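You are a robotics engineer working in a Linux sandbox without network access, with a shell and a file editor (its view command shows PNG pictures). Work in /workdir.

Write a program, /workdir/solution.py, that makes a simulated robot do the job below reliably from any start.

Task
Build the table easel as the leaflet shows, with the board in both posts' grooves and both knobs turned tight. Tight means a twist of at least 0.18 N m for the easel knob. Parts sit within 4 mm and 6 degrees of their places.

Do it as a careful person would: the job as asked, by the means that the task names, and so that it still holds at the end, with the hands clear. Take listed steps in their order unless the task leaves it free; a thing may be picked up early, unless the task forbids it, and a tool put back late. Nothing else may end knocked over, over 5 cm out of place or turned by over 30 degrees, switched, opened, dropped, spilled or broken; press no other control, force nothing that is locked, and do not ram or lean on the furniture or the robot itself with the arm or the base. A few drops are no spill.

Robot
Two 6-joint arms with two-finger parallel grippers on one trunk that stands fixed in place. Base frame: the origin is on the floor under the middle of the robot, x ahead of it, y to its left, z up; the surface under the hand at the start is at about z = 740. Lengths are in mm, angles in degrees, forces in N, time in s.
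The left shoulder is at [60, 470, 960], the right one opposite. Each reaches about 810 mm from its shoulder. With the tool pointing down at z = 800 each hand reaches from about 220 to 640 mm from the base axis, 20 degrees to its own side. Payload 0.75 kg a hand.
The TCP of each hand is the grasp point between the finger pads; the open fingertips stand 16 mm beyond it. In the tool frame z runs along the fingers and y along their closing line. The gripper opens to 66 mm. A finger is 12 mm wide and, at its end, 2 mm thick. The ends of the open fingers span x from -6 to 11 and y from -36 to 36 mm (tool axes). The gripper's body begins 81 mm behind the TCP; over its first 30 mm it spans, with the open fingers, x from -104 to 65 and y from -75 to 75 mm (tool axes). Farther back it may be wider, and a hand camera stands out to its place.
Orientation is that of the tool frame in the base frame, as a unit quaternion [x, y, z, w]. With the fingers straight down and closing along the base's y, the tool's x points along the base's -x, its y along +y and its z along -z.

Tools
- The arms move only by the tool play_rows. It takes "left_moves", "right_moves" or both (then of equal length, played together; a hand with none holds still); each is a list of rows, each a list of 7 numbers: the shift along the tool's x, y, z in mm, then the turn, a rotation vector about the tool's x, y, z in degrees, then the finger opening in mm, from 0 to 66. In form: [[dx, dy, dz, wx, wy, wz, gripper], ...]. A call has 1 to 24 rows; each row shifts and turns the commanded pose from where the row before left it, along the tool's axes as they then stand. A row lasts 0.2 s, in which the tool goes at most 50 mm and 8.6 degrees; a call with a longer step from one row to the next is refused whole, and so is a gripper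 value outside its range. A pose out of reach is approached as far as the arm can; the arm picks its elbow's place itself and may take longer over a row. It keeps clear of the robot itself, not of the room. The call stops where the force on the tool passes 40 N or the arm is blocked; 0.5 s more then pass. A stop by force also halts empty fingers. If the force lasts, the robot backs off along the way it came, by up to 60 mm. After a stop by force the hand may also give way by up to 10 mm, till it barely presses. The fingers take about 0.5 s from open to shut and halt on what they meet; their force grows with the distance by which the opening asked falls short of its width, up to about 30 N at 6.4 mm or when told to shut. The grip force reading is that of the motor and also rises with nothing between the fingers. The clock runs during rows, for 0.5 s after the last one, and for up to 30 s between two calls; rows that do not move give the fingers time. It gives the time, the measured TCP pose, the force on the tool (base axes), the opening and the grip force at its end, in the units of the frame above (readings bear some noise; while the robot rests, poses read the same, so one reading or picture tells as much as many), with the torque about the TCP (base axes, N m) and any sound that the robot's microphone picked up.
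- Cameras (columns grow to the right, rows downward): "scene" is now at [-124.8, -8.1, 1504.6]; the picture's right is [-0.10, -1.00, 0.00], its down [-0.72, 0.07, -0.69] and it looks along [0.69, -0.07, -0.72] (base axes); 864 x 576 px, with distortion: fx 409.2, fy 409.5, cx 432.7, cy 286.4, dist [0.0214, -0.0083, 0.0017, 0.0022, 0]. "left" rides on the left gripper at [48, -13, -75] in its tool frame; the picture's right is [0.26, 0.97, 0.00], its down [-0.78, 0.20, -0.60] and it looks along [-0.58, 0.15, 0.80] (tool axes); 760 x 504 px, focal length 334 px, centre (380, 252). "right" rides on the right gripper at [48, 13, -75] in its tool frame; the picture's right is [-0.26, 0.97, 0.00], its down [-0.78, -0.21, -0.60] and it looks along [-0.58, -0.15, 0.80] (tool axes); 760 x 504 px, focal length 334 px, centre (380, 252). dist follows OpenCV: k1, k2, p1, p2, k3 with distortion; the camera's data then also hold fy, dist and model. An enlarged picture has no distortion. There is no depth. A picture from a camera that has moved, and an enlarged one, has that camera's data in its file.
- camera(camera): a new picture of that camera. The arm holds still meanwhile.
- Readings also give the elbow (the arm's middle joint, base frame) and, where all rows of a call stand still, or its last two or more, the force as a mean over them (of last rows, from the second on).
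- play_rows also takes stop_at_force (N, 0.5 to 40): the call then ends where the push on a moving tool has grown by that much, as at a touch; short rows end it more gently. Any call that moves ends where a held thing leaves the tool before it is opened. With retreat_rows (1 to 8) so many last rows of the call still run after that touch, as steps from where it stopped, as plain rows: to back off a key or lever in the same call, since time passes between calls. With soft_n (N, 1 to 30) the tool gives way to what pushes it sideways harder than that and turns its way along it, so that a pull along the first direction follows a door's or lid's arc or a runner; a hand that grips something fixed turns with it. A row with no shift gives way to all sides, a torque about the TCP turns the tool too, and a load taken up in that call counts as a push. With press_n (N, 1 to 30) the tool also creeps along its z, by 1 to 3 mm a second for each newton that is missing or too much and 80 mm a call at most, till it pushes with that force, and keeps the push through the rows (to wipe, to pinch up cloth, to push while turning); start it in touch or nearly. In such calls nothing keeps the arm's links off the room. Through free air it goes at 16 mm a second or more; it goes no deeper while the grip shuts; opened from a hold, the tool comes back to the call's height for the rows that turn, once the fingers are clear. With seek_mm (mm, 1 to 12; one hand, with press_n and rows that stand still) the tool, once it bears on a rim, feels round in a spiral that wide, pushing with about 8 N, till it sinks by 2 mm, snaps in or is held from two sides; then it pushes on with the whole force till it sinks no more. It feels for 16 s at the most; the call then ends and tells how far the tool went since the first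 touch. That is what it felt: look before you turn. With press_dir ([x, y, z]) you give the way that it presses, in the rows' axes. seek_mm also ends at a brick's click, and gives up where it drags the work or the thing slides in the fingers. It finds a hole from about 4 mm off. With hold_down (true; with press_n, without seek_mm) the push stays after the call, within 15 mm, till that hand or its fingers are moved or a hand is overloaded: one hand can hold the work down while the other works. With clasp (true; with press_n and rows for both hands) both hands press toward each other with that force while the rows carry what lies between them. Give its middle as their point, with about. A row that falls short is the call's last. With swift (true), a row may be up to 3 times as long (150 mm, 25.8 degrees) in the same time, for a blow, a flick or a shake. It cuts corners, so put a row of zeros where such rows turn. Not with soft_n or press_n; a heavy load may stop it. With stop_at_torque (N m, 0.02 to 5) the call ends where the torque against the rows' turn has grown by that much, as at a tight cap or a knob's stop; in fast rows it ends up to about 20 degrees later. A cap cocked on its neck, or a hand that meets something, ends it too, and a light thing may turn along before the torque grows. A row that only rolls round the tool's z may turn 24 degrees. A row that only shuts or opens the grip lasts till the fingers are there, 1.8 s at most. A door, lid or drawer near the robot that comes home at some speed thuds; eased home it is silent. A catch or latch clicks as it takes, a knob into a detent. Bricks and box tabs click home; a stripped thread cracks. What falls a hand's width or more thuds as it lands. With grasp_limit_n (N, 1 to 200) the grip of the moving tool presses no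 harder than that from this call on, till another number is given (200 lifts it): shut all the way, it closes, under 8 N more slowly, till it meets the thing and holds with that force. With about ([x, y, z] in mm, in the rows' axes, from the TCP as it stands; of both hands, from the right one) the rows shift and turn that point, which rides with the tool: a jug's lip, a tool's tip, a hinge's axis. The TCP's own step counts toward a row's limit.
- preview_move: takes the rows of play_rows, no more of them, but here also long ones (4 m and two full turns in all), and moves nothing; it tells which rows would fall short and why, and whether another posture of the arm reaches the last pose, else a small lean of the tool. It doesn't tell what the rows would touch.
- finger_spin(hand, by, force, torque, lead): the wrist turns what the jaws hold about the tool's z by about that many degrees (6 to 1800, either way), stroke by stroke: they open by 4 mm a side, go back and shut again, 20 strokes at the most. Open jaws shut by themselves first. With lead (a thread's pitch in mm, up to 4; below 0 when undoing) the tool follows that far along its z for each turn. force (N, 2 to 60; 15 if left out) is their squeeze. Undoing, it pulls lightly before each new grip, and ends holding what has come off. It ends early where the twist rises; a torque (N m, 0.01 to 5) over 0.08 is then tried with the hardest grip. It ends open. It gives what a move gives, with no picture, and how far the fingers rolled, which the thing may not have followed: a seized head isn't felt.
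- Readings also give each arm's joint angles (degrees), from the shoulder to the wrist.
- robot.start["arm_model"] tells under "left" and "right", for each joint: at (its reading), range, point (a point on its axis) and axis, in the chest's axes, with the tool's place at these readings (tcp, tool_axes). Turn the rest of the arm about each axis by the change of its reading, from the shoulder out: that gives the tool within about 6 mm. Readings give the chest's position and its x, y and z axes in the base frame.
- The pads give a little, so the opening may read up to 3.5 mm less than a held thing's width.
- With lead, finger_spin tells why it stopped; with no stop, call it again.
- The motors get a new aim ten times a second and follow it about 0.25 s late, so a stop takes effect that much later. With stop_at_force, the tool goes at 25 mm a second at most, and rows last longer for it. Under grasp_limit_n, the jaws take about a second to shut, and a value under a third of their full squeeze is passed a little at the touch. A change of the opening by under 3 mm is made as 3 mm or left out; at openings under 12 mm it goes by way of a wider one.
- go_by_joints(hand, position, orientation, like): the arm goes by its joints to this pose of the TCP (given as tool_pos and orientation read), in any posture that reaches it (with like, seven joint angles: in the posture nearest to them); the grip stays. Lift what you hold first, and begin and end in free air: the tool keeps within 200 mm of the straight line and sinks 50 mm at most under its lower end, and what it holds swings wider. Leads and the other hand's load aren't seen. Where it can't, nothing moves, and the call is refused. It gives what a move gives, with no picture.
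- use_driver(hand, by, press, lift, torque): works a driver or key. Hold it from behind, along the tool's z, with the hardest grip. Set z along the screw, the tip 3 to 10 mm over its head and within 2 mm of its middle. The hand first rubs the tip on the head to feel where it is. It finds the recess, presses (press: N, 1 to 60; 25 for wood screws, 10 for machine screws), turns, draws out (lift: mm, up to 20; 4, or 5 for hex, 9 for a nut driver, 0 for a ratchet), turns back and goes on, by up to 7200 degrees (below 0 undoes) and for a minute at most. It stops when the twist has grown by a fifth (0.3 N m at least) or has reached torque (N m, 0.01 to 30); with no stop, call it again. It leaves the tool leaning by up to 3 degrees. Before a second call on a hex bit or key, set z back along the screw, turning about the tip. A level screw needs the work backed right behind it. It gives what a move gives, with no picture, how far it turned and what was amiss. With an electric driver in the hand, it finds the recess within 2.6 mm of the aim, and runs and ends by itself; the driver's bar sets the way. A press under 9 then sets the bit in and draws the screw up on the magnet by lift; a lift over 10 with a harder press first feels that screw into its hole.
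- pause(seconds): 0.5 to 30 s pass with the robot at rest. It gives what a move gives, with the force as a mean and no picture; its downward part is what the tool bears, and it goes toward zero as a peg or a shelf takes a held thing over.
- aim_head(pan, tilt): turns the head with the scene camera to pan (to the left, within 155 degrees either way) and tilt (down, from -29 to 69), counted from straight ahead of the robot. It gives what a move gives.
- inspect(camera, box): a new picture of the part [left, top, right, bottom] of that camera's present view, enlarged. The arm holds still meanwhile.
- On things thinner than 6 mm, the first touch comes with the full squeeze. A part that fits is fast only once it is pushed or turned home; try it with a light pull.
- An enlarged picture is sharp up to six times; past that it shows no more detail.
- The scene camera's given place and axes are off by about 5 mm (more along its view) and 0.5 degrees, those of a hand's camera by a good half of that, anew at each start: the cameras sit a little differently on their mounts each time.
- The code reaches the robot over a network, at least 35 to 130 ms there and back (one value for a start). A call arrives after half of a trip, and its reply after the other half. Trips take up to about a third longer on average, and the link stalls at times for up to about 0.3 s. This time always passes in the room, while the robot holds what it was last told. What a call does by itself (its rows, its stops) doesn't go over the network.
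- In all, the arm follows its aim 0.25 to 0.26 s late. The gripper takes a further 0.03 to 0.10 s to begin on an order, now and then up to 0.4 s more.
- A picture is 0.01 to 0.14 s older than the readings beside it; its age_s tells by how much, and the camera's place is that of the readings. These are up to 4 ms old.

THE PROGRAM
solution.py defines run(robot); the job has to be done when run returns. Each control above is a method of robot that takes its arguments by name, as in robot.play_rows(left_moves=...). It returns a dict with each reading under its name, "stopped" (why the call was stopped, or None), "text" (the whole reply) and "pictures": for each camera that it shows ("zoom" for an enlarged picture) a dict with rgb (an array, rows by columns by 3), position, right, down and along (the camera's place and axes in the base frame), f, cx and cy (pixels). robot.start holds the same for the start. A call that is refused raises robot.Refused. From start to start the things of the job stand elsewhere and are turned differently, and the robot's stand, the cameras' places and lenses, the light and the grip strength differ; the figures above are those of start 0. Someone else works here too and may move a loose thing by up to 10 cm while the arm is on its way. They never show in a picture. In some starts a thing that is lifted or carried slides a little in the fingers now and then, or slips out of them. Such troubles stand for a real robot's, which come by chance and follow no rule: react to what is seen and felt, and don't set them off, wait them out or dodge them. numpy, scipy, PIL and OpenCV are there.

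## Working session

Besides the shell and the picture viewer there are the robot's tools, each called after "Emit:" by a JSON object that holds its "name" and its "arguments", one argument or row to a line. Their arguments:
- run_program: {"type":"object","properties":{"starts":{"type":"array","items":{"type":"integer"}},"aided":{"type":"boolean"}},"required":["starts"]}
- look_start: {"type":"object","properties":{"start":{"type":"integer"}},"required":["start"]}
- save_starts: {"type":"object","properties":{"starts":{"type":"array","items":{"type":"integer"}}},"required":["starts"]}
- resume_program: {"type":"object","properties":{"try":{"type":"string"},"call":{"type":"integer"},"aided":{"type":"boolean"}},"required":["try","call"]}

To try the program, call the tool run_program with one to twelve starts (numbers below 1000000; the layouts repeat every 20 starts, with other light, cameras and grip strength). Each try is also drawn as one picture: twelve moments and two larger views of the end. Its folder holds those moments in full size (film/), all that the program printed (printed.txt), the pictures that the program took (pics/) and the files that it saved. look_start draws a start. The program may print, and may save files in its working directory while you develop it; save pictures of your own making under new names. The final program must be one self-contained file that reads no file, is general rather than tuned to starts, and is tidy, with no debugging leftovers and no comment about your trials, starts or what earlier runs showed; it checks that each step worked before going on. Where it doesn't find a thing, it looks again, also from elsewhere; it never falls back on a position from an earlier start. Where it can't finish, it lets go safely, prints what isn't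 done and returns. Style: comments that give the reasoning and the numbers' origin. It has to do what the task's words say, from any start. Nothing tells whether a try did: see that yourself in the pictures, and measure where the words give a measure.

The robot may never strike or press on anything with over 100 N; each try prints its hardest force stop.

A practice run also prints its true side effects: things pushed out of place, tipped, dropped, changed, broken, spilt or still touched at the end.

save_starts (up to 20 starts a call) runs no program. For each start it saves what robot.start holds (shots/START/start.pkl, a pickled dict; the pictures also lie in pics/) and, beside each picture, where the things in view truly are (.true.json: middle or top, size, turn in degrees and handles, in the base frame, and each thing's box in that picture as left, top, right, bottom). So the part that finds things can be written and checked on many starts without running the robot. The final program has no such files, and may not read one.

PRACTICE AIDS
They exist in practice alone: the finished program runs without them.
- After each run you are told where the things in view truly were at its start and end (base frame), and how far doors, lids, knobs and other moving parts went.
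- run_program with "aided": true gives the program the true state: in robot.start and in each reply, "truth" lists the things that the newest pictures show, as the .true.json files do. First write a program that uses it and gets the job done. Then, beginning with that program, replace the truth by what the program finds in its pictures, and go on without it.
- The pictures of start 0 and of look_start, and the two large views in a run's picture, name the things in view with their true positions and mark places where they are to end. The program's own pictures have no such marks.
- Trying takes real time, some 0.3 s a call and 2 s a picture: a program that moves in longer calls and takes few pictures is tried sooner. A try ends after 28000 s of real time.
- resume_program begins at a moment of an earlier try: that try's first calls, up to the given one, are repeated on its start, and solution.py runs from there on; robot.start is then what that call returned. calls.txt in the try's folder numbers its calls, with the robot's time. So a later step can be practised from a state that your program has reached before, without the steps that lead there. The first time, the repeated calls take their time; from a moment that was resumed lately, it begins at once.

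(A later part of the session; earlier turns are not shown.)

Emit:
{"name": "run_program", "arguments": {
  "starts": [41,42,43,44,46,48,51,57],
  "aided": true
}}

```text
start 41: the program ran to its end; ended at 1478 s after 1017 calls; force stops 0; side effects: none; picture: runs/020_start41/film.png
truly, at the start (base frame, mm): easel base middle [453.0, -16.0, 755.0], turned 5.0 degrees; roll fork middle [362.0, 266.0, 750.0], turned -77.0 degrees; grooved post middle [471.0, -206.0, 755.0], turned -59.0 degrees; water cup middle [338.0, 397.0, 771.0], turned -81.0 degrees; roll fork middle [372.0, 199.0, 750.0], turned -84.0 degrees; grooved post middle [471.0, -260.0, 755.0], turned -59.0 degrees; water cup middle [348.0, 326.0, 771.0], turned -81.0 degrees; easel board middle [506.0, 321.0, 758.0], turned -81.0 degrees; easel rail middle [470.0, -318.0, 750.0], turned 0.0 degrees; paper roll middle [465.0, -396.0, 767.0], turned 0.0 degrees; easel knob middle [318.0, -240.0, 754.0], turned 90.0 degrees; easel knob middle [303.0, -400.0, 754.0], turned 38.0 degrees; easel tray middle [447.0, 312.0, 748.0], turned -81.0 degrees; easel tray middle [440.0, -310.0, 752.0], turned -90.0 degrees
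truly, at the end (base frame, mm): easel base middle [344.0, -5.0, 755.0], turned -90.0 degrees; grooved post middle [344.0, -105.0, 849.0], turned 90.0 degrees; water cup middle [291.0, 77.0, 775.0], turned 120.0 degrees; grooved post middle [344.0, 95.0, 849.0], turned -90.0 degrees; water cup middle [292.0, -87.0, 775.0], turned 122.0 degrees; easel board middle [344.0, -4.0, 848.0], turned 90.0 degrees; easel rail middle [345.0, -5.0, 934.0], turned -90.0 degrees; easel knob middle [344.0, -105.0, 950.0], turned 140.0 degrees; easel knob middle [344.0, 95.0, 950.0], turned -72.0 degrees; easel tray middle [445.0, 313.0, 748.0], turned -82.0 degrees; easel tray middle [440.0, -310.0, 752.0], turned -90.0 degrees
not done: []
calls 1009 wall 3040 s

start 42: the program ran to its end; ended at 1629 s after 994 calls; force stops 2, the hardest at 40 N; side effects: easel board is still touched; picture: runs/020_start42/film.png
truly, at the start (base frame, mm): easel base middle [425.0, -73.0, 755.0], turned -86.0 degrees; roll fork middle [367.0, 220.0, 750.0], turned -86.0 degrees; grooved post middle [471.0, -256.0, 755.0], turned -59.0 degrees; water cup middle [364.0, 353.0, 771.0], turned -90.0 degrees; roll fork middle [366.0, 152.0, 750.0], turned -93.0 degrees; grooved post middle [471.0, -310.0, 755.0], turned -59.0 degrees; water cup middle [363.0, 281.0, 771.0], turned -90.0 degrees; easel board middle [518.0, 251.0, 758.0], turned -90.0 degrees; easel rail middle [470.0, -368.0, 750.0], turned 0.0 degrees; paper roll middle [465.0, -446.0, 767.0], turned 0.0 degrees; easel knob middle [318.0, -290.0, 754.0], turned 90.0 degrees; easel knob middle [306.0, -447.0, 754.0], turned 152.0 degrees; easel tray middle [458.0, 252.0, 748.0], turned -90.0 degrees
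truly, at the end (base frame, mm): easel base middle [352.0, -29.0, 755.0], turned -90.0 degrees; roll fork middle [406.0, -121.0, 782.0], turned 180.0 degrees; grooved post middle [352.0, 71.0, 849.0], turned -90.0 degrees; water cup middle [361.0, 354.0, 771.0], turned -91.0 degrees; roll fork middle [406.0, 63.0, 782.0], turned 180.0 degrees; grooved post middle [352.0, -129.0, 849.0], turned 90.0 degrees; water cup middle [360.0, 282.0, 771.0], turned -91.0 degrees; easel board middle [185.0, 521.0, 986.0], turned -176.0 degrees; easel rail middle [470.0, -368.0, 750.0], turned 0.0 degrees; paper roll middle [406.0, -29.0, 803.0], turned 90.0 degrees; easel knob middle [318.0, -290.0, 754.0], turned 90.0 degrees; easel knob middle [306.0, -447.0, 754.0], turned 153.0 degrees; easel tray middle [440.0, -360.0, 752.0], turned -90.0 degrees
not done: ['board', 'rail', 'left knob', 'right knob', 'right cup', 'left cup']
calls 980 wall 3285 s

start 43: the program ran to its end; ended at 2590 s after 1208 calls; force stops 0; side effects: none; picture: runs/020_start43/film.png
truly, at the start (base frame, mm): easel base middle [393.0, -9.0, 755.0], turned 80.0 degrees; roll fork middle [362.0, 300.0, 750.0], turned -86.0 degrees; grooved post middle [487.0, -226.0, 755.0], turned -65.0 degrees; water cup middle [359.0, 432.0, 771.0], turned -90.0 degrees; roll fork middle [361.0, 232.0, 750.0], turned -93.0 degrees; grooved post middle [482.0, -280.0, 755.0], turned -65.0 degrees; water cup middle [358.0, 361.0, 771.0], turned -90.0 degrees; easel board middle [513.0, 331.0, 758.0], turned -90.0 degrees; easel rail middle [475.0, -337.0, 750.0], turned -6.0 degrees; paper roll middle [463.0, -415.0, 767.0], turned -6.0 degrees; easel knob middle [331.0, -245.0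, 754.0], turned 84.0 degrees; easel knob middle [301.0, -400.0, 754.0], turned -180.0 degrees; easel tray middle [453.0, 332.0, 748.0], turned -90.0 degrees; easel tray middle [446.0, -327.0, 752.0], turned -96.0 degrees
truly, at the end (base frame, mm): easel base middle [388.0, 22.0, 755.0], turned -17.0 degrees; grooved post middle [484.0, -8.0, 849.0], turned 162.0 degrees; water cup middle [353.0, 434.0, 771.0], turned -91.0 degrees; roll fork middle [316.0, 101.0, 782.0], turned 73.0 degrees; grooved post middle [293.0, 51.0, 849.0], turned -18.0 degrees; water cup middle [352.0, 362.0, 771.0], turned -91.0 degrees; easel board middle [389.0, 21.0, 848.0], turned 163.0 degrees; easel rail middle [388.0, 22.0, 934.0], turned -17.0 degrees; paper roll middle [407.0, 73.0, 803.0], turned 163.0 degrees; easel knob middle [484.0, -8.0, 956.0], turned -77.0 degrees; easel knob middle [293.0, 51.0, 950.0], turned -31.0 degrees; easel tray middle [447.0, 332.0, 748.0], turned -91.0 degrees; easel tray middle [446.0, -327.0, 752.0], turned -96.0 degrees
not done: ['right knob', 'right cup', 'left cup']
calls 1199 wall 5314 s

start 44: the program ran to its end; ended at 1086 s after 741 calls; force stops 0; side effects: none; picture: runs/020_start44/film.png
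truly, at the start (base frame, mm): easel base middle [447.0, -61.0, 755.0], turned -100.0 degrees; roll fork middle [343.0, 240.0, 750.0], turned -84.0 degrees; grooved post middle [479.0, -258.0, 755.0], turned -53.0 degrees; water cup middle [335.0, 373.0, 771.0], turned -88.0 degrees; roll fork middle [346.0, 172.0, 750.0], turned -91.0 degrees; grooved post middle [478.0, -312.0, 755.0], turned -53.0 degrees; water cup middle [337.0, 301.0, 771.0], turned -88.0 degrees; easel board middle [493.0, 278.0, 758.0], turned -88.0 degrees; easel rail middle [476.0, -370.0, 750.0], turned -1.0 degrees; paper roll middle [470.0, -448.0, 767.0], turned -1.0 degrees; easel knob middle [323.0, -298.0, 754.0], turned -161.0 degrees; easel knob middle [324.0, -369.0, 754.0], turned 89.0 degrees; easel tray middle [433.0, 276.0, 748.0], turned -88.0 degrees; easel tray middle [446.0, -361.0, 752.0], turned -91.0 degrees
truly, at the end (base frame, mm): easel base middle [361.0, -18.0, 755.0], turned -94.0 degrees; grooved post middle [369.0, 82.0, 849.0], turned -95.0 degrees; water cup middle [332.0, 374.0, 771.0], turned -88.0 degrees; roll fork middle [422.0, 70.0, 782.0], turned 176.0 degrees; grooved post middle [354.0, -117.0, 849.0], turned 86.0 degrees; water cup middle [334.0, 302.0, 771.0], turned -88.0 degrees; easel board middle [362.0, -17.0, 848.0], turned 86.0 degrees; easel rail middle [362.0, -18.0, 934.0], turned -94.0 degrees; paper roll middle [415.0, -21.0, 803.0], turned 86.0 degrees; easel knob middle [354.0, -117.0, 956.0], turned -106.0 degrees; easel knob middle [369.0, 82.0, 950.0], turned -64.0 degrees; easel tray middle [446.0, -361.0, 752.0], turned -91.0 degrees; easel tray middle [429.0, 276.0, 748.0], turned -88.0 degrees
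not done: ['rail', 'right knob', 'right cup', 'left cup']
calls 734 wall 1979 s

start 46: the program ran to its end; ended at 1584 s after 1037 calls; force stops 0; side effects: none; picture: runs/020_start46/film.png
truly, at the start (base frame, mm): easel base middle [456.0, 53.0, 755.0], turned -1.0 degrees; roll fork middle [374.0, 328.0, 750.0], turned -89.0 degrees; grooved post middle [460.0, -146.0, 755.0], turned -48.0 degrees; water cup middle [376.0, 461.0, 771.0], turned -93.0 degrees; roll fork middle [371.0, 260.0, 750.0], turned -96.0 degrees; grooved post middle [463.0, -200.0, 755.0], turned -48.0 degrees; water cup middle [373.0, 389.0, 771.0], turned -93.0 degrees; easel board middle [527.0, 354.0, 758.0], turned -93.0 degrees; easel rail middle [465.0, -258.0, 750.0], turned 3.0 degrees; paper roll middle [465.0, -336.0, 767.0], turned 3.0 degrees; easel knob middle [309.0, -188.0, 754.0], turned 93.0 degrees; easel knob middle [314.0, -268.0, 754.0], turned 93.0 degrees; easel tray middle [435.0, -251.0, 752.0], turned -87.0 degrees; easel tray middle [467.0, 357.0, 748.0], turned -93.0 degrees; leaflet middle [749.0, -31.0, 873.0], turned -94.0 degrees
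truly, at the end (base frame, mm): easel base middle [347.0, 32.0, 755.0], turned -90.0 degrees; grooved post middle [346.0, -68.0, 849.0], turned 89.0 degrees; water cup middle [295.0, 114.0, 775.0], turned 106.0 degrees; grooved post middle [347.0, 132.0, 849.0], turned -91.0 degrees; water cup middle [293.0, -50.0, 775.0], turned 88.0 degrees; easel board middle [346.0, 32.0, 848.0], turned 90.0 degrees; easel rail middle [347.0, 32.0, 934.0], turned -90.0 degrees; easel knob middle [346.0, -67.0, 951.0], turned -144.0 degrees; easel knob middle [347.0, 132.0, 950.0], turned -43.0 degrees; easel tray middle [461.0, 357.0, 748.0], turned -93.0 degrees
not done: []
calls 1027 wall 3383 s

start 48: the program ran to its end; ended at 1272 s after 850 calls; force stops 0; side effects: none; picture: runs/020_start48/film.png
truly, at the start (base frame, mm): easel base middle [453.0, 44.0, 755.0], turned -168.0 degrees; roll fork middle [346.0, 347.0, 750.0], turned -81.0 degrees; grooved post middle [479.0, -163.0, 755.0], turned -61.0 degrees; water cup middle [331.0, 479.0, 771.0], turned -85.0 degrees; roll fork middle [353.0, 279.0, 750.0], turned -88.0 degrees; grooved post middle [476.0, -217.0, 755.0], turned -61.0 degrees; water cup middle [337.0, 407.0, 771.0], turned -85.0 degrees; easel board middle [494.0, 393.0, 758.0], turned -85.0 degrees; easel rail middle [476.0, -289.0, 750.0], turned 168.0 degrees; paper roll middle [463.0, -353.0, 767.0], turned -3.0 degrees; easel knob middle [325.0, -189.0, 754.0], turned 87.0 degrees; easel knob middle [316.0, -321.0, 754.0], turned -36.0 degrees; easel tray middle [434.0, 388.0, 748.0], turned -85.0 degrees; easel tray middle [443.0, -266.0, 752.0], turned -93.0 degrees
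truly, at the end (base frame, mm): easel base middle [343.0, 22.0, 755.0], turned -90.0 degrees; grooved post middle [341.0, -78.0, 849.0], turned 89.0 degrees; water cup middle [323.0, 474.0, 771.0], turned -85.0 degrees; roll fork middle [397.0, 113.0, 782.0], turned 180.0 degrees; grooved post middle [342.0, 121.0, 849.0], turned -90.0 degrees; water cup middle [330.0, 402.0, 771.0], turned -85.0 degrees; easel board middle [341.0, 22.0, 848.0], turned 90.0 degrees; easel rail middle [341.0, 21.0, 934.0], turned -90.0 degrees; paper roll middle [397.0, 22.0, 803.0], turned -90.0 degrees; easel knob middle [339.0, -78.0, 951.0], turned -43.0 degrees; easel knob middle [340.0, 121.0, 951.0], turned -164.0 degrees; easel tray middle [427.0, 383.0, 748.0], turned -85.0 degrees; easel tray middle [443.0, -266.0, 752.0], turned -93.0 degrees
not done: ['board', 'rail', 'left knob', 'right cup', 'left cup']
calls 843 wall 2602 s

start 51: the program ran to its end; ended at 481 s after 345 calls; force stops 0; side effects: none; picture: runs/020_start51/film.png
truly, at the start (base frame, mm): easel base middle [437.0, -60.0, 755.0], turned -89.0 degrees; roll fork middle [347.0, 216.0, 750.0], turned -90.0 degrees; grooved post middle [471.0, -256.0, 755.0], turned -60.0 degrees; water cup middle [352.0, 348.0, 771.0], turned -94.0 degrees; roll fork middle [343.0, 148.0, 750.0], turned -97.0 degrees; grooved post middle [471.0, -310.0, 755.0], turned -60.0 degrees; water cup middle [347.0, 277.0, 771.0], turned -94.0 degrees; easel board middle [500.0, 238.0, 758.0], turned -94.0 degrees; easel rail middle [470.0, -368.0, 750.0], turned 0.0 degrees; paper roll middle [465.0, -446.0, 767.0], turned 0.0 degrees; easel knob middle [318.0, -290.0, 754.0], turned 90.0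 degrees; easel knob middle [303.0, -452.0, 754.0], turned 116.0 degrees; easel tray middle [440.0, 242.0, 748.0], turned -94.0 degrees; easel tray middle [440.0, -360.0, 752.0], turned -90.0 degrees
truly, at the end (base frame, mm): easel base middle [351.0, -43.0, 755.0], turned -90.0 degrees; grooved post middle [276.0, -211.0, 789.0], turned -125.0 degrees; water cup middle [352.0, 347.0, 771.0], turned -94.0 degrees; roll fork middle [405.0, 49.0, 782.0], turned 180.0 degrees; grooved post middle [307.0, -233.0, 789.0], turned -125.0 degrees; water cup middle [348.0, 275.0, 771.0], turned -94.0 degrees; easel board middle [500.0, 237.0, 758.0], turned -94.0 degrees; easel rail middle [333.0, -232.0, 789.0], turned 63.0 degrees; paper roll middle [427.0, -345.0, 792.0], turned 56.0 degrees; easel knob middle [244.0, -293.0, 760.0], turned -180.0 degrees; easel knob middle [310.0, -339.0, 760.0], turned 23.0 degrees; easel tray middle [401.0, -229.0, 805.0], turned -35.0 degrees; leaflet middle [775.0, 12.0, 873.0], turned -93.0 degrees
not done: ['paper roll', 'left post', 'right post', 'board', 'rail', 'left knob', 'right knob', 'right cup', 'left cup']
calls 342 wall 999 s

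start 57: the program ran to its end; ended at 1324 s after 917 calls; force stops 0; side effects: none; picture: runs/020_start57/film.png
truly, at the start (base frame, mm): easel base middle [462.0, 83.0, 755.0], turned -93.0 degrees; roll fork middle [360.0, 391.0, 750.0], turned -90.0 degrees; grooved post middle [480.0, -107.0, 755.0], turned -57.0 degrees; water cup middle [367.0, 523.0, 771.0], turned -94.0 degrees; roll fork middle [355.0, 323.0, 750.0], turned -97.0 degrees; grooved post middle [479.0, -161.0, 755.0], turned -57.0 degrees; water cup middle [361.0, 451.0, 771.0], turned -94.0 degrees; easel board middle [513.0, 411.0, 758.0], turned -94.0 degrees; easel rail middle [478.0, -219.0, 750.0], turned -1.0 degrees; paper roll middle [472.0, -297.0, 767.0], turned -1.0 degrees; easel knob middle [326.0, -139.0, 754.0], turned 89.0 degrees; easel knob middle [313.0, -268.0, 754.0], turned -129.0 degrees; easel tray middle [454.0, 416.0, 748.0], turned -94.0 degrees; easel tray middle [448.0, -210.0, 752.0], turned -91.0 degrees; leaflet middle [775.0, 95.0, 873.0], turned -94.0 degrees
truly, at the end (base frame, mm): easel base middle [357.0, 71.0, 755.0], turned -89.0 degrees; grooved post middle [359.0, -29.0, 849.0], turned 90.0 degrees; water cup middle [362.0, 528.0, 771.0], turned -95.0 degrees; grooved post middle [357.0, 171.0, 849.0], turned -90.0 degrees; water cup middle [305.0, -11.0, 775.0], turned 102.0 degrees; easel board middle [358.0, 72.0, 848.0], turned 91.0 degrees; easel rail middle [359.0, 71.0, 934.0], turned 91.0 degrees; easel knob middle [358.0, 171.0, 951.0], turned -4.0 degrees; easel knob middle [360.0, -29.0, 951.0], turned 80.0 degrees; easel tray middle [447.0, 421.0, 748.0], turned -95.0 degrees
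not done: ['left cup']
calls 908 wall 2743 s
```

```bash
cd /workdir; python3 dev/brief.py 020_start41 020_start46 020_start57 020_start51 | cut -c1-420
```

```text
== 020_start41
{base 0.05} <45 TROUBLE advance the base isn't where it was expected> {base 0.03} <52 lost base [452.45 -10.42 754.55]> <53 found base [358.41  21.75 755.  ] [0. 0. 1.]>
[92] base [343.6    0.7] -90.0 wanted [344.1   0.  ] -89.9
[95] right fork -> right fork 8.9 left: L13 s-0 END 0.3/-0.0 0°
[130] left fork -> left fork 6.0 left: L21 p20 L20 p16 s2 s2 END 0.1/0.3 1°
[186] paper roll -> paper roll 2.4 right: S16 p16 S17 p15 S15 p15 S16 p16 S18 p18 S17 p16 S16 p16 S16 p15 s1 END 0.6/0.7 0°
[321] left post -> left post 4.2 right: L10 s-0 END 0.4/0.9 1°
[361] right post -> socket 7.3 right: L11 s2 s2 p2 s2 END 0.5/0.9 0°
[409] right post -> right post 1.2 right: L9 s0 END 0.3/1.1 1°
[449] board -> board 15.0 left: S152 s124 s102 s78 s55 s32 s9 s1 s0 p2 s1 {board 0.99} END 2.0/-1.0 0°
[523] rail -> rail 6.5 right: S24 p24 S19 p16 s2 s1 END 0.4/0.2 2°
[580] left knob -> left knob 3.6 right: S-1 p-1 END 0.6/-1.1 0° <634 spun 0 5.8 0.05 155 31.4> <641 spun 1 5.4 0.06 155 32.2> <649 spun 2 4.6 0.07 155 31.9> <657 spun 3 3.8 0.01 154 31.4> <666 spun 4 3.0 -0.03 154 31.9> <678 spun 5 2.2 0.04 155 32.2> <714 spun 6 1.3 0.24 154 31.4> <723 spun 7 0.6 0.26 -144 31.4> <730 spun 8 0.4 0.33 -139 31.4> <735 TIGHT 2 -0.0 [0.08 0.05 0.11 0.09 0.08 0.02 0.11]>
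[737] right knob -> right knob 0.1 right: S2 p-0 END 0.3/-1.1 0° <784 spun 0 5.0 0.01 154 32.2> <793 spun 1 4.3 0.06 154 31.4> <801 spun 2 3.5 0.09 154 31.6> <808 spun 3 2.7 0.08 155 32.2> <831 spun 4 1.9 0.08 155 31.6> <866 spun 5 1.0 0.09 155 31.4> <903 spun 6 0.1 0.21 152 32.2> <911 spun 7 -0.6 0.32 -144 32.2> <917 spun 8 -1.0 0.37 -143 32.2> <922 TIGHT 2 -1.0 [0.07 0.08 0.09 0.12 0.13 0.11 0.11]>
[925] right cup -> right cup 8.1 left: S17 p15 s-2 END 0.1/-1.0 0°
[967] left cup -> left cup 4.4 left: S16 p15 s-3 END 0.2/-1.2 0°
== 020_start46
[80] base [342.6  39.1 ] -89.8 wanted [341.1  39.2] -89.9
[83] right fork -> right fork 7.1 left: L17 p12 s10 s10 p10 s8 p1 END 0.9/-0.5 1°
[131] left fork -> left fork 7.4 left: L14 s-0 END 0.2/-0.1 0°
[169] paper roll -> paper roll 3.1 right: S16 p14 s2 s1 END 0.8/0.7 0°
[215] left post -> left post 4.4 right: L10 s-0 END 0.1/0.2 0°
[255] right post -> socket 7.9 right: L13 s-1 END 0.1/-0.3 1°
[297] right post -> right post 1.3 right: L9 s1 END 0.2/1.5 0°
[337] board -> board 15.7 left: S157 p157 S158 p157 S157 p157 S154 p150 s124 s99 s76 s54 s31 s10 s0 END 1.3/0.1 0° {cup 0.96}
[447] rail -> rail 7.8 right: S19 p13 s2 s2 END 0.6/1.1 2°
[492] left knob -> left knob 4.5 right: S4 p3 {post 0.0} S2 p-0 END 0.8/-0.3 0° <556 spun 0 5.8 0.06 154 31.1> <566 spun 1 5.3 0.01 154 31.4> <576 spun 2 4.6 0.05 154 31.8> <586 spun 3 3.9 0.01 154 31.4> <595 spun 4 2.9 0.06 154 31.4> <610 spun 5 2.2 0.02 155 31.8> <646 spun 6 1.4 0.21 153 31.8> <655 spun 7 0.4 0.36 -144 31.1> <661 spun 8 0.3 0.36 -142 31.1> <666 TIGHT 2 0.2 [0.08 0.09 0.08 0.06 0.12 0.08 0.1 ]>
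[669] right knob -> right knob 0.1 right: S3 p3 S-0 p-1 END 1.2/-1.1 1° <733 spun 0 5.0 0.07 154 31.8> <743 spun 1 4.3 0.04 155 31.4> <751 spun 2 3.4 0.07 154 31.4> <761 spun 3 2.4 0.04 154 31.8> <793 spun 4 1.6 0.05 155 31.8> <828 spun 5 0.8 0.03 155 31.1> <867 spun 6 -0.0 0.29 142 31.8> <878 spun 7 -0.9 0.27 -152 31.8> <883 TIGHT 2 -0.9 [0.1  0.09 0.11 0.09 0.17 0.1  0.11]>
[886] right cup -> right cup 4.7 left: S16 p13 s-3 END 0.0/-1.5 0°
[928] left cup -> left cup 4.1 left: S18 p18 S19 p19 S20 p19 S19 p19 S17 p17 s-3 END 0.1/-0.8 0°
== 020_start57
[68] base [352.1  63.3] -89.9 wanted [350.8  62.4] -89.9
[71] right fork -> right fork 6.3 left: L9 s-0 END 0.5/-0.6 1°
[107] left fork -> left fork 7.6 left: L11 s-1 END 0.4/-0.2 0°
[145] paper roll -> paper roll 6.1 right: S14 p10 {fork 0.0} <172 TROUBLE advance the fork isn't where it was expected> {roll 0.95} S15 p11 S16 p14 s0 END 0.4/0.7 0°
[222] left post -> left post 9.3 right: <233 STOPPED play_rows stopped in row 10 (right hand): the held thing left the tool; the commanded pose is now the measured one> <233 TROUBLE advance the right arm was stopped: stopped in row 10 (right hand): the held thing left the tool; the commanded pose is now the mea> {post 0.81}
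[241] left post -> left post 9.9 right: L22 p23 L22 p22 S18 p8 s1 END 0.3/0.5 0°
[305] right post -> socket 9.0 right: L11 s-1 END 0.1/-0.3 0°
[345] right post -> right post 1.3 right: L22 p22 L22 p22 S18 p15 s0 END 0.2/-0.3 0°
[408] board -> board 14.2 left: S157 p154 s129 s103 s78 s53 s28 s4 s1 END 1.0/0.7 1°
[474] rail -> rail 9.3 right: S18 p14 s2 s2 END 0.7/1.2 2° {cup 0.99}
[518] left knob -> left knob 5.4 right: S2 p0 END 0.2/0.1 1° <570 spun 0 6.4 0.02 154 31.9> <579 spun 1 6.0 0.07 154 31.4> <587 spun 2 5.4 0.01 154 31.9> <595 spun 3 4.6 0.05 154 32.2> <604 spun 4 3.8 0.06 154 31.4> <612 spun 5 3.0 0.06 154 31.6> <636 spun 6 1.9 0.14 155 32.2> <645 spun 7 0.9 0.32 -144 31.9> <653 spun 8 1.0 0.29 -142 31.9> <658 TIGHT 2 0.9 [0.09 0.06 0.09 0.09 0.07 0.08 0.12]>
[661] right knob -> right knob 0.6 right: S3 p-1 END 0.2/-1.3 0° <706 spun 0 5.4 0.05 154 32.2> <714 spun 1 4.5 0.05 154 31.9> <724 spun 2 3.7 -0.02 155 31.1> <734 spun 3 2.8 0.02 154 31.9> <754 spun 4 2.0 0.0 155 32.2> <789 spun 5 1.1 0.03 155 31.4> <823 spun 6 0.5 0.16 155 31.4> <837 spun 7 -0.5 0.28 -135 31.4> <844 spun 8 -0.3 0.33 -133 31.4> <849 TIGHT 2 -0.4 [0.12 0.14 0.12 0.11 0.1  0.14 0.1 ]>
[851] right cup -> right cup 4.0 left: S18 p17 s-2 END 0.2/-1.6 0° <887 TROUBLE advance no hand can bring a cup to its place> <890 TROUBLE advance no hand can bring a cup to its place> <893 TROUBLE advance no hand can bring a cup to its place> <896 TROUBLE advance no hand can bring a cup to its place> <899 TROUBLE advance no hand can bring a cup to its place> <902 TROUBLE advance no hand can bring a cup to its place>
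== 020_start51
{base 0.42} <57 TROUBLE advance the base has moved> {rail 0.99} {post 0.92} {post 0.56}
[92] base [353.7  -42.1] -89.8 wanted [353.5 -43.5] -89.9
[95] right fork -> right fork 10.4 left: L11 s1 END 0.2/-0.4 1°
[131] left fork -> left fork 6.5 left: L17 s-0 END 0.6/-0.1 0°
[173] paper roll -> paper roll 2.1 right: {roll 0.49} {roll 0.21} {fork 0.81} <194 TROUBLE advance the roll isn't where it was expected> {roll 0.2} <205 TROUBLE advance the roll isn't where it was expected>
[219] paper roll -> paper roll 13.4 right: {roll 0.52} {roll 0.23} <240 TROUBLE advance the roll isn't where it was expected> {post 0.8} {roll 0.17} <252 TROUBLE advance the roll isn't where it was expected>
[266] paper roll -> paper roll 5.2 right: {roll 0.22} <285 TROUBLE advance the roll isn't where it was expected> {roll 0.61} {fork 0.91} {roll 0.28} <301 TROUBLE advance the roll isn't where it was expected> {roll 0.92} {knob 1.0} {knob 0.98}
[318] paper roll -> paper roll 2.7 right: {roll 0.55} {roll 0.05} {fork 0.0} {fork 0.3} <337 TROUBLE advance the roll isn't where it was expected> <342 STOPPED go_by_joints stopped (right hand): the held thing left the tool; the commanded pose is now the measured one> <342 TROUBLE survey the right arm was stopped: stopped (right hand): the held thing left the tool; the commanded pose is now the measured one>
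```

View /workdir/runs/020_start51/film.png

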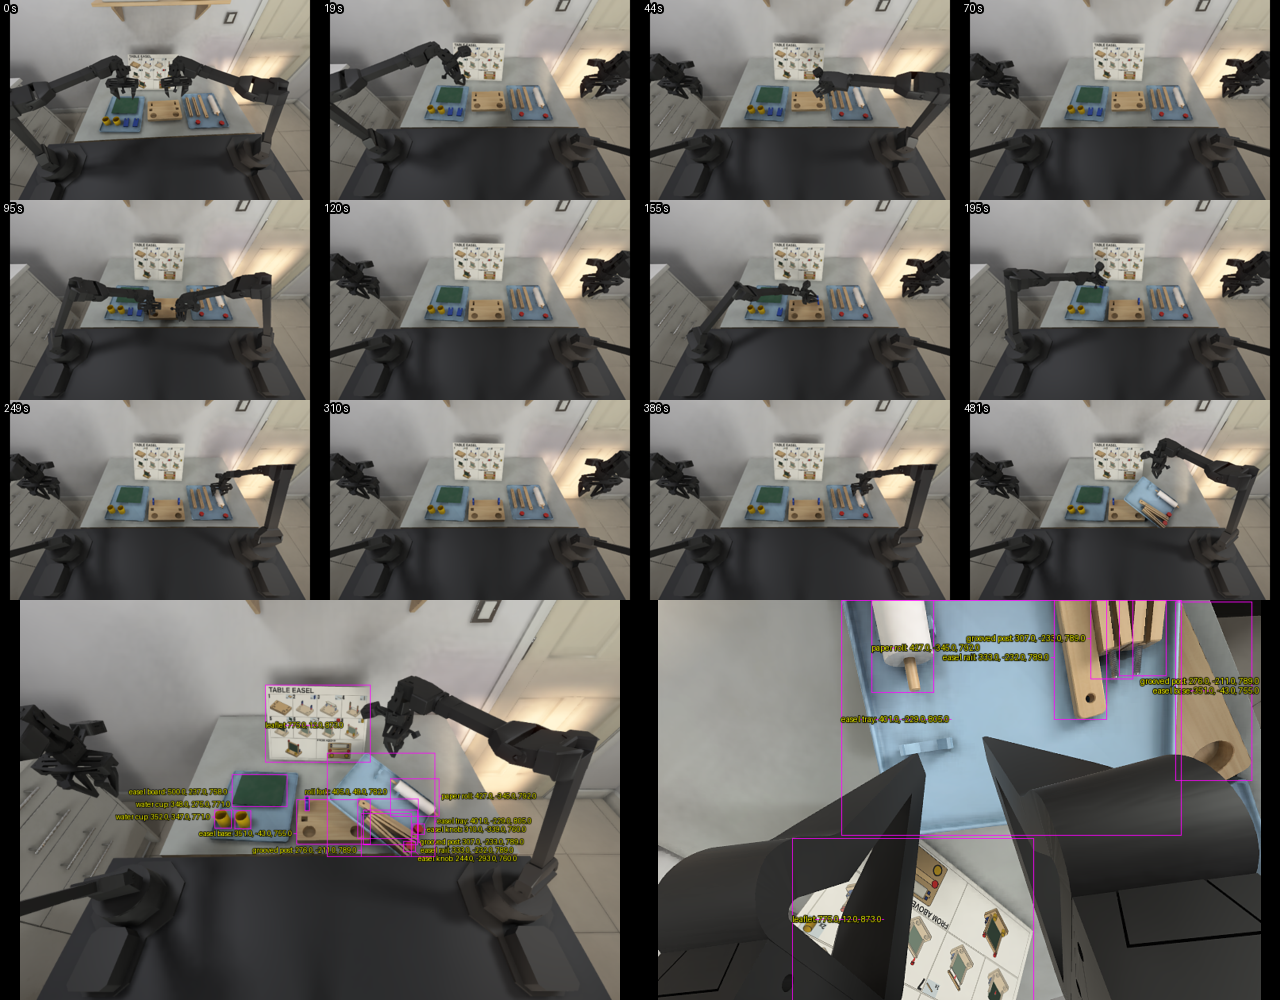

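```bash
cd /workdir; python3 dev/brief.py 020_start42 020_start43 020_start44 020_start48 | sed 's/<[0-9]* spun[^>]*> *//g; s/the commanded pose[^>]*>/>/g' | cut -c1-520; awk -F'[][]' '$2>=170 && $2<=220' runs/020_start51/notes.txt | cut -c1-200
```

```text
== 020_start42
[64] base [357.2 -30.7] -90.4 wanted [357.6 -29.8] -89.9
[67] right fork -> right fork 9.6 left: L16 s-0 END 0.6/-0.2 1°
[102] left fork -> left fork 8.0 left: L12 s-1 END 0.2/-0.2 1°
[140] paper roll -> paper roll 2.5 right: S15 p13 s0 END 1.0/-0.1 0°
[179] left post -> left post 5.1 right: L11 s0 END 0.0/0.4 0°
[220] right post -> socket 7.1 right: L12 s3 s3 p3 s3 p3 END 0.2/0.3 0°
[270] right post -> right post 1.2 right: L9 s0 END 0.4/1.0 0°
[310] board -> board 21.1 left: {board 0.97} S158 p161 {board 1.0} S153 p152 S157 p157 S157 p157 S158 p157 S158 p156 {post 0.89} S158 p158 S155 p151 s126 s101 s77 s57 s36 s16 s6 {post 0.85} {post 0.26} <469 TROUBLE advance the post isn't where it was expected> S157 p157 S157 p157 S157 p157 S158 p157 S157 p157 S157 p156 S156 p156 S157 p157 S158 p158 S157 p157 <622 TROUBLE advance the board doesn't go in> <635 STOPPED play_rows stopped in row 17 (left hand): the force on the tool passed its limit at 40 N (the reading
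== 020_start43
[67] base [401.9  17.3] 37.4 wanted [402.6  16.9] 37.1 <74 TROUBLE advance no free way for the right arm> <81 TROUBLE advance no free way for the right arm> <88 TROUBLE advance no free way for the right arm> <96 TROUBLE advance no free way for the right arm> <103 TROUBLE advance no free way for the right arm>
[107] right fork -> right fork 11.1 left: L11 s0 END 0.5/0.0 0° <147 TROUBLE advance no free way for the right arm> <154 TROUBLE advance no free way for the right arm> <161 TROUBLE advance no free way for the right arm> <168 TROUBLE advance no free way for the right arm> <175 TROUBLE advance no free way for the right arm>
[179] left fork -> left fork 11.0 left: L11 s-0 END 0.4/0.1 1° <217 TROUBLE advance no free way for the right arm> <224 TROUBLE advance no free way for the right arm> <231 TROUBLE advance no free way for the right arm> <238 TROUBLE advance no free way for the right arm> <245 TROUBLE advance no free way for the right arm>
[249] paper roll -> paper roll 6.3 right: S15 p13 s2 s2 END 0.8/2.9 1°
[292] paper roll -> paper roll 4.9 left: S17 p15 S17 p16 S16 p15 S17 p17 S16 p16 S15 p14 s3 s3 p3 s3 p4 END 1.7/2.1 0° <416 TROUBLE advance no free way for the right arm> <423 TROUBLE advance no free way for the right arm> <430 TROUBLE advance no free way for the right arm> <437 TROUBLE advance no free way for the right arm> <444 TROUBLE advance no free way for the right arm>
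[448] left post -> socket 7.1 right: L22 p22 L10 s1 END 0.2/1.0 0°
[497] left post -> left post 3.1 right: L11 L10 S20 p14 s2 s2 END 0.3/0.1 0°
[588] base [401.7  14.7 ] 20.2 wanted [402.6  15.8] 19.8
[614] base [403.0  15.1] 11.2 wanted [402.6  15.8] 11.0 {post 0.36} <618 lost post [305.29  -4.82 837.67]>
[641] left post -> socket 8.3 right: {base 0.89} {base 0.91} {base 0.78} L10 {base 0.21} <676 TROUBLE advance the base isn't where it was expected> {base 0.14} <683 lost base [387.24  42.12 773.04]> <684 found base [370.69  71.44 755.  ] [0. 0. 1.]>
[720] base [374.0  61.7] -16.6 wanted [377.2   60.2] -18.2
[750] base [394.8  27.1 ] -17.2 wanted [395.4  27.2] -16.6 <755 TROUBLE advance the hands can't both reach the base> <758 TROUBLE advance the hands can't both reach the base> <761 TROUBLE advance the hands can't both reach the base> <764 TROUBLE advance the hands can't both reach the base> <767 TROUBLE advance the hands can't both reach the base>
[770] right post -> socket 17.8 right: L12 s0 END 0.2/0.3 0°
[810] right post -> right post 13.2 right: L10 s2 s1 END 0.1/-0.3 0° <850 TROUBLE advance the hands can't both reach the base> <853 TROUBLE advance the hands can't both reach the base> <856 TROUBLE advance the hands can't both reach the base> <859 TROUBLE advance the hands can't both reach the base> <862 TROUBLE advance the hands can't both reach the base>
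[865] board -> board 14.5 left: S155 p151 s129 s106 s84 s62 s41 s16 s1 END 1.0/0.4 0° <933 TROUBLE advance the hands can't both reach the base> <936 TROUBLE advance the hands can't both reach the base> <939 TROUBLE advance the hands can't both reach the base> <942 TROUBLE advance the hands can't both reach the base> <945 TROUBLE advance the hands can't both reach the base>
[948] rail -> rail 16.8 right: S20 p12 s1 s1 END 0.6/1.1 1° <997 TROUBLE advance the hands can't both reach the base> <1000 TROUBLE advance the hands can't both reach the base> <1003 TROUBLE advance the hands can't both reach the base> <1006 TROUBLE advance the hands can't both reach the base> <1009 TROUBLE advance the hands can't both reach the base>
[1012] left knob -> left knob 3.3 right: S2 p0 END 0.5/0.1 0° <1141 TIGHT 2 0.8 [0.09 0.09 0.1  0.09 0.13 0.09 0.11]> <1144 TROUBLE advance the hands can't both reach the base> <1147 TROUBLE advance the hands can't both reach the base> <1150 TROUBLE advance the hands can't both reach the base> <1153 TROUBLE advance the hands can't both reach the base> <1156 TROUBLE advance the hands can't both reach the base>
[1159] right knob -> right knob 4.5 right: S0 p0 END 0.1/-0.1 0° <1193 TROUBLE advance no hand reaches the knob from above> <1196 TROUBLE advance no hand reaches the knob from above>
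== 020_start44
[67] base [345.3  -0.0] -90.4 wanted [345.9  -0.  ] -89.9
[70] right fork -> right fork 8.4 left: L22 p22 L15 s14 p14 s13 p10 p5 p3 {base 0.97} END 0.2/-0.1 0°
[132] left fork -> left fork 7.4 left: L22 p22 L20 p18 s1 s0 END 0.2/-0.1 0°
[187] paper roll -> paper roll 2.4 right: S16 p15 s0 END 0.8/-0.1 0°
[226] left post -> left post 5.5 right: <237 STOPPED play_rows stopped in row 7 (right hand): the held thing left the tool; > <237 TROUBLE advance the right arm was stopped: stopped in row 7 (right hand): the held thing left the tool; > {post 0.97}
[245] left post -> left post 5.5 right: <256 STOPPED play_rows stopped in row 9 (right hand): the held thing left the tool; > <256 TROUBLE advance the right arm was stopped: stopped in row 9 (right hand): the held thing left the tool; > {post 0.93}
[265] left post -> left post 5.8 right: L12 s-0 END 0.1/0.0 0°
[306] right post -> socket 7.7 right: L22 p22 L10 s1 END 0.1/-0.2 0°
[355] right post -> right post 1.3 right: L10 s-0 END 0.1/-0.1 1°
[395] board -> board 18.1 left: S157 p152 s125 s99 s75 s50 s29 s5 s1 END 0.7/0.6 0°
[461] rail -> rail 6.2 right: S25 S22 p16 s1 s1 END 0.7/0.6 1°
[516] left knob -> left knob 3.7 right: S3 p0 END 1.2/0.2 1° <634 STOPPED play_rows stopped in row 9 (left hand): the held thing left the tool; > <634 TROUBLE advance the left arm was stopped: stopped in row 9 (left hand): the held thing left the tool; > {base 0.92} {knob 0.54} <673 TIGHT 2 1.1 []>
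[676] right knob -> right knob 0.1 right: S3 p1 END 1.2/-0.6 1° <711 TROUBLE advance other parts are in its way> <715 TROUBLE advance other parts are in its way> <719 TROUBLE advance other parts are in its way> <722 TROUBLE advance other parts are in its way> <725 TROUBLE advance other parts are in its way> <728 TROUBLE advance other parts are in its way> <731 TROUBLE advance other parts are in its way>
== 020_start48
[79] base [347.8  16.5] -90.4 wanted [345.4  16.1] -89.9
[82] right fork -> right fork 7.1 left: L21 p21 L8 s0 END 0.9/-0.6 1°
[130] left fork -> left fork 7.4 left: L19 p16 s-1 END 0.2/-0.2 0°
[168] paper roll -> paper roll 3.0 right: S18 p18 S15 p13 s1 END 0.8/0.2 0°
[221] left post -> left post 4.6 right: L22 p22 L13 s1 END 0.1/0.7 0°
[273] right post -> socket 7.3 right: L14 s-0 END 0.1/-0.3 0°
[313] right post -> right post 1.2 right: L10 s0 END 0.1/-0.5 0°
[353] board -> board 15.1 left: S158 p157 S155 p152 s127 s102 s79 s54 s30 s6 s1 END 1.1/0.7 0° {cup 0.98} {cup 0.95}
[437] rail -> rail 7.0 right: {rail 0.15} <442 TROUBLE advance the rail isn't where it was expected> {rail 0.0} <447 lost rail [ 479.56 -294.03  749.67]> <449 found rail [ 479.12 -220.71  750.  ] [-0.  0.  1.]>
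[449] rail -> rail 8.0 right: S19 p16 s2 s2 END 0.6/0.8 2°
[492] left knob -> left knob 4.4 right: S-0 p-0 END 0.6/-0.1 0° <627 TIGHT 2 0.9 [0.13 0.16 0.11 0.14 0.1  0.1  0.09]>
[630] right knob -> right knob 0.0 right: S2 p-1 END 0.5/-0.9 1° <813 TIGHT 2 -0.5 [0.09 0.09 0.12 0.07 0.1  0.06 0.13]> <817 TROUBLE advance no hand can bring a board to its place> <821 TROUBLE advance no hand can bring a board to its place> <825 TROUBLE advance no hand can bring a board to its place> <828 TROUBLE advance no hand can bring a board to its place> <831 TROUBLE advance no hand can bring a board to its place> <835 TROUBLE advance no hand can bring a board to its place> <839 TROUBLE advance no hand can 
[170]       fit   | [-0.03  0.06  0.22  0.09 -0.17  0.07]
[170] END fork [ 0.38  0.57 -0.11] [0.39 0.26 0.24]
[173]       fit  fork 0.53 fork 0.61 post 0.61 |
[173] CHECKPOINT
[173] PLAN paper roll -> paper roll 2.1 right [0. 0. 0.] [  4.  25. 103.   2.  52.   5.] [ 51.  47.  57.   1.  76. 143.]
[178]       fit astray roll 0.31 rail 0.42 post 0.47 finger 0.54 finger 0.40 | [ 1.38  1.65  0.48  0.05  0.01 -0.03]
[178]    refind roll 0.49 [ 16.58 -11.83 -23.4    0.85  -0.18  -0.7 ]
[178]       fit  roll 0.54 rail 0.42 post 0.50 finger 0.52 finger 0.40 | [ 0.12  0.64  0.67  0.08 -0.05 -0.09]
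[181]       fit  roll 0.47 rail 0.58 finger 0.53 finger 0.40 post 0.50 | [-1.13 -1.63 -0.69  0.15  0.05 -0.08]
[183]       nudge [ 0.22  0.41 -0.22  0.    0.    0.  ] miss [-0.22 -0.4   0.19 -0.   -0.11  0.  ]
[184]       nudge [ 0.22  0.36 -0.12  0.    0.    0.  ] miss [-0.19 -0.22 -0.19 -0.08  0.32  0.1 ]
[184] at grasp [ 1.12 -1.64  2.42  0.01  0.12 -0.21]
[185] closed 37.6 42
[188]       fit  roll 0.48 rail 0.44 finger 0.28 finger 0.29 post 0.59 | [ 0.35  0.8  -0.02 -0.03  0.03 -0.07]
[188] lifted 37.6 [3.21 1.57 1.28 0.32 0.45 0.09]
[194]       fit astray roll 0.20 knob 0.49 post 0.51 finger 0.20 fork 0.33 | [-2.71  1.1  -0.38  0.12 -0.13 -0.1 ]
[194]    refind roll 0.21 [  3.67   0.4  -14.18  -0.    -1.4    0.  ]
[194]    refind fork 0.81 [-0.94 -4.53  0.67 -1.2   0.38  4.  ]
[194]       fit  roll 0.15 knob 0.49 post 0.19 finger 0.19 | [-2.64  1.2  -0.3   0.12 -0.13 -0.11]
[194] TROUBLE advance the roll isn't where it was expected
[200]       fit  roll 0.50 fork 0.61 post 0.61 |
[200] CHECKPOINT
[205]       fit astray roll 0.18 knob 0.50 post 0.50 finger 0.20 | [-2.71  0.61 -0.47  0.21 -0.06 -0.12]
[205]    refind roll 0.2 [  2.06   0.43 -13.6   -0.09  -0.84   0.1 ]
[205]       fit  roll 0.11 knob 0.50 post 0.22 finger 0.19 | [-2.72  0.51 -0.45  0.22 -0.06 -0.13]
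[205] TROUBLE advance the roll isn't where it was expected
[211]       fit  roll 0.44 fork 0.61 |
[211] CHECKPOINT
[219]       fit  fork 0.61 post 0.54 |
[219] CHECKPOINT
[219] PLAN paper roll -> paper roll 13.4 right [  0.   0. -12.] [  2.  28. 103.   3.  49.   3.] [ 69.  40.  96. -81.  55.  40.]
```

```bash
cd /workdir; cat dev/fits.py | head -30; python3 dev/fits.py 020_start51 178 194; awk -F'[][]' '$2>=318' runs/020_start51/notes.txt | cut -c1-200
```

```text
"""fits.py RUN_DIR n [n ...] : redraws recorded fits into dev/a.png"""
exec(open('/workdir/dev/lib.py').read())
note=lambda *a:None
def records(d):
    f=open(f'/workdir/runs/{d}/fits.pkl','rb'); L=[]
    while True:
        try: L.append(pickle.load(f))
        except Exception: return L
_maps={}
def picmap(d):
    if d not in _maps:
        c=f'/workdir/runs/{d}/map.pkl'
        if not os.path.exists(c): pickle.dump({int(cv2.imread(p)[::8,::8].sum()):p for p in glob.glob(f'/workdir/runs/{d}/pics/*.png')},open(c,'wb'))
        _maps[d]=pickle.load(open(c,'rb'))
    return _maps[d]
_S={('finger',s):finger_shape(s) for s in(-1,1)}|{('tool',s):palm_shape(s) for s in(-1,1)}
def scene(d,r,start=False):
    B=[Body(n,_S.get((n,np.sign(s))) or {**SHAPES,'upper arm':UPPER_ARM_SHAPE,'forearm':FOREARM_SHAPE}.get(n),l) for n,s,l,p,pv in r['bodies']]
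    for b,(n,s,l,p,pv) in zip(B,r['bodies']): b.parent=None if p is None else B[p]; b.pivot=pv
    for k,dbt,st in zip(r['free'],r['doubts'],r['starts']):
        if start: B[k].local=st; B[k].doubt=dbt
    V=[View({**pic,'rgb':cv2.imread(picmap(d)[cs])[:,:,::-1]},B[c],off,bal) for cs,pic,off,bal,c in r['views']]
    return V,*[[B[k] for k in r[key]] for key in('subjects','free','others')]
def paint(fit,views,label=''):
    ims=[]
    for v in views:
        im=np.clip(v.rgb[:,:,::-1],0,255).astype('u1').copy()
        for t in fit.traces:
            if t.view is v:
                for p,h in zip(v.project(apply(t.body.pose,t.points))[0],t.hits()): cv2.circle(im,(int(p[0]*16),int(p[1]*16)),16,(0,255,0) if h else (255,0,255),-1,cv2.LINE_AA,4)
178 roll 0.49 rail 0.41 post 0.50 finger 0.53 finger 0.40 knob 1.00 knob 1.00 post 0.94
194 base 0.73 roll 0.15 rail 0.90 knob 0.93 knob 0.49 post 0.77 post 0.19 finger 0.19 finger 0.91 board 0.98 fork 0.75 fork 0.96
[318]    refind knob 0.98 [ 6.15 -1.98  0.9  -0.1   0.2  -0.11]
[318] CHECKPOINT
[318] PLAN paper roll -> paper roll 2.7 right [0. 0. 0.] [ 3. 29. 97.  2. 54.  4.] [ 51.  46.  58.   2.  75. 142.]
[323]       fit astray roll 0.31 rail 0.30 finger 0.55 finger 0.39 post 0.50 | [ 0.84  1.42  1.54  0.23 -0.06 -0.03]
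[323]    refind roll 0.55 [ 12.24 -12.47 -19.62   0.24   1.04  -0.88]
[323]       fit  roll 0.59 rail 0.26 finger 0.52 finger 0.39 post 0.54 | [ 0.03  0.75  1.84  0.33 -0.03 -0.11]
[326]       fit  roll 0.43 finger 0.41 finger 0.41 post 0.63 | [-0.1  -1.6  -2.42  0.15 -0.02 -0.09]
[327] at grasp [ 0.53 -0.52 -0.34  0.08  0.2  -0.01]
[328] closed 46.6 42
[331]       fit  roll 0.58 rail 0.09 finger 0.30 finger 0.39 post 0.54 post 0.22 | [-0.29  0.41 -0.74  0.01 -0.02  0.08]
[331] lifted 46.6 [ 1.42  1.89  0.69 -0.2  -4.8   0.26]
[337]       fit astray base 0.05 roll 0.12 finger 0.42 fork 0.06 fork 0.08 | [-0.52  1.67  0.08  0.02 -0.07  0.52]
[337]    refind roll 0.05 [ 5.51 -1.17  3.   -1.35 -1.98  8.18]
[337]    refind fork 0.0 [-11.1   13.83   0.88  -1.08  -0.05  -0.7 ]
[337]    refind fork 0.3 [-15.87   6.02  -0.39   0.68  -0.43  -2.2 ]
[337]       fit  base 0.04 roll 0.10 finger 0.42 fork 0.07 fork 0.07 | [-0.2   1.69 -0.34  0.07 -0.06  0.58]
[337] TROUBLE advance the roll isn't where it was expected
[342] STOPPED go_by_joints stopped (right hand): the held thing left the tool; the commanded pose is now the measured one
[342] TROUBLE survey the right arm was stopped: stopped (right hand): the held thing left the tool; the commanded pose is now the measured one
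```

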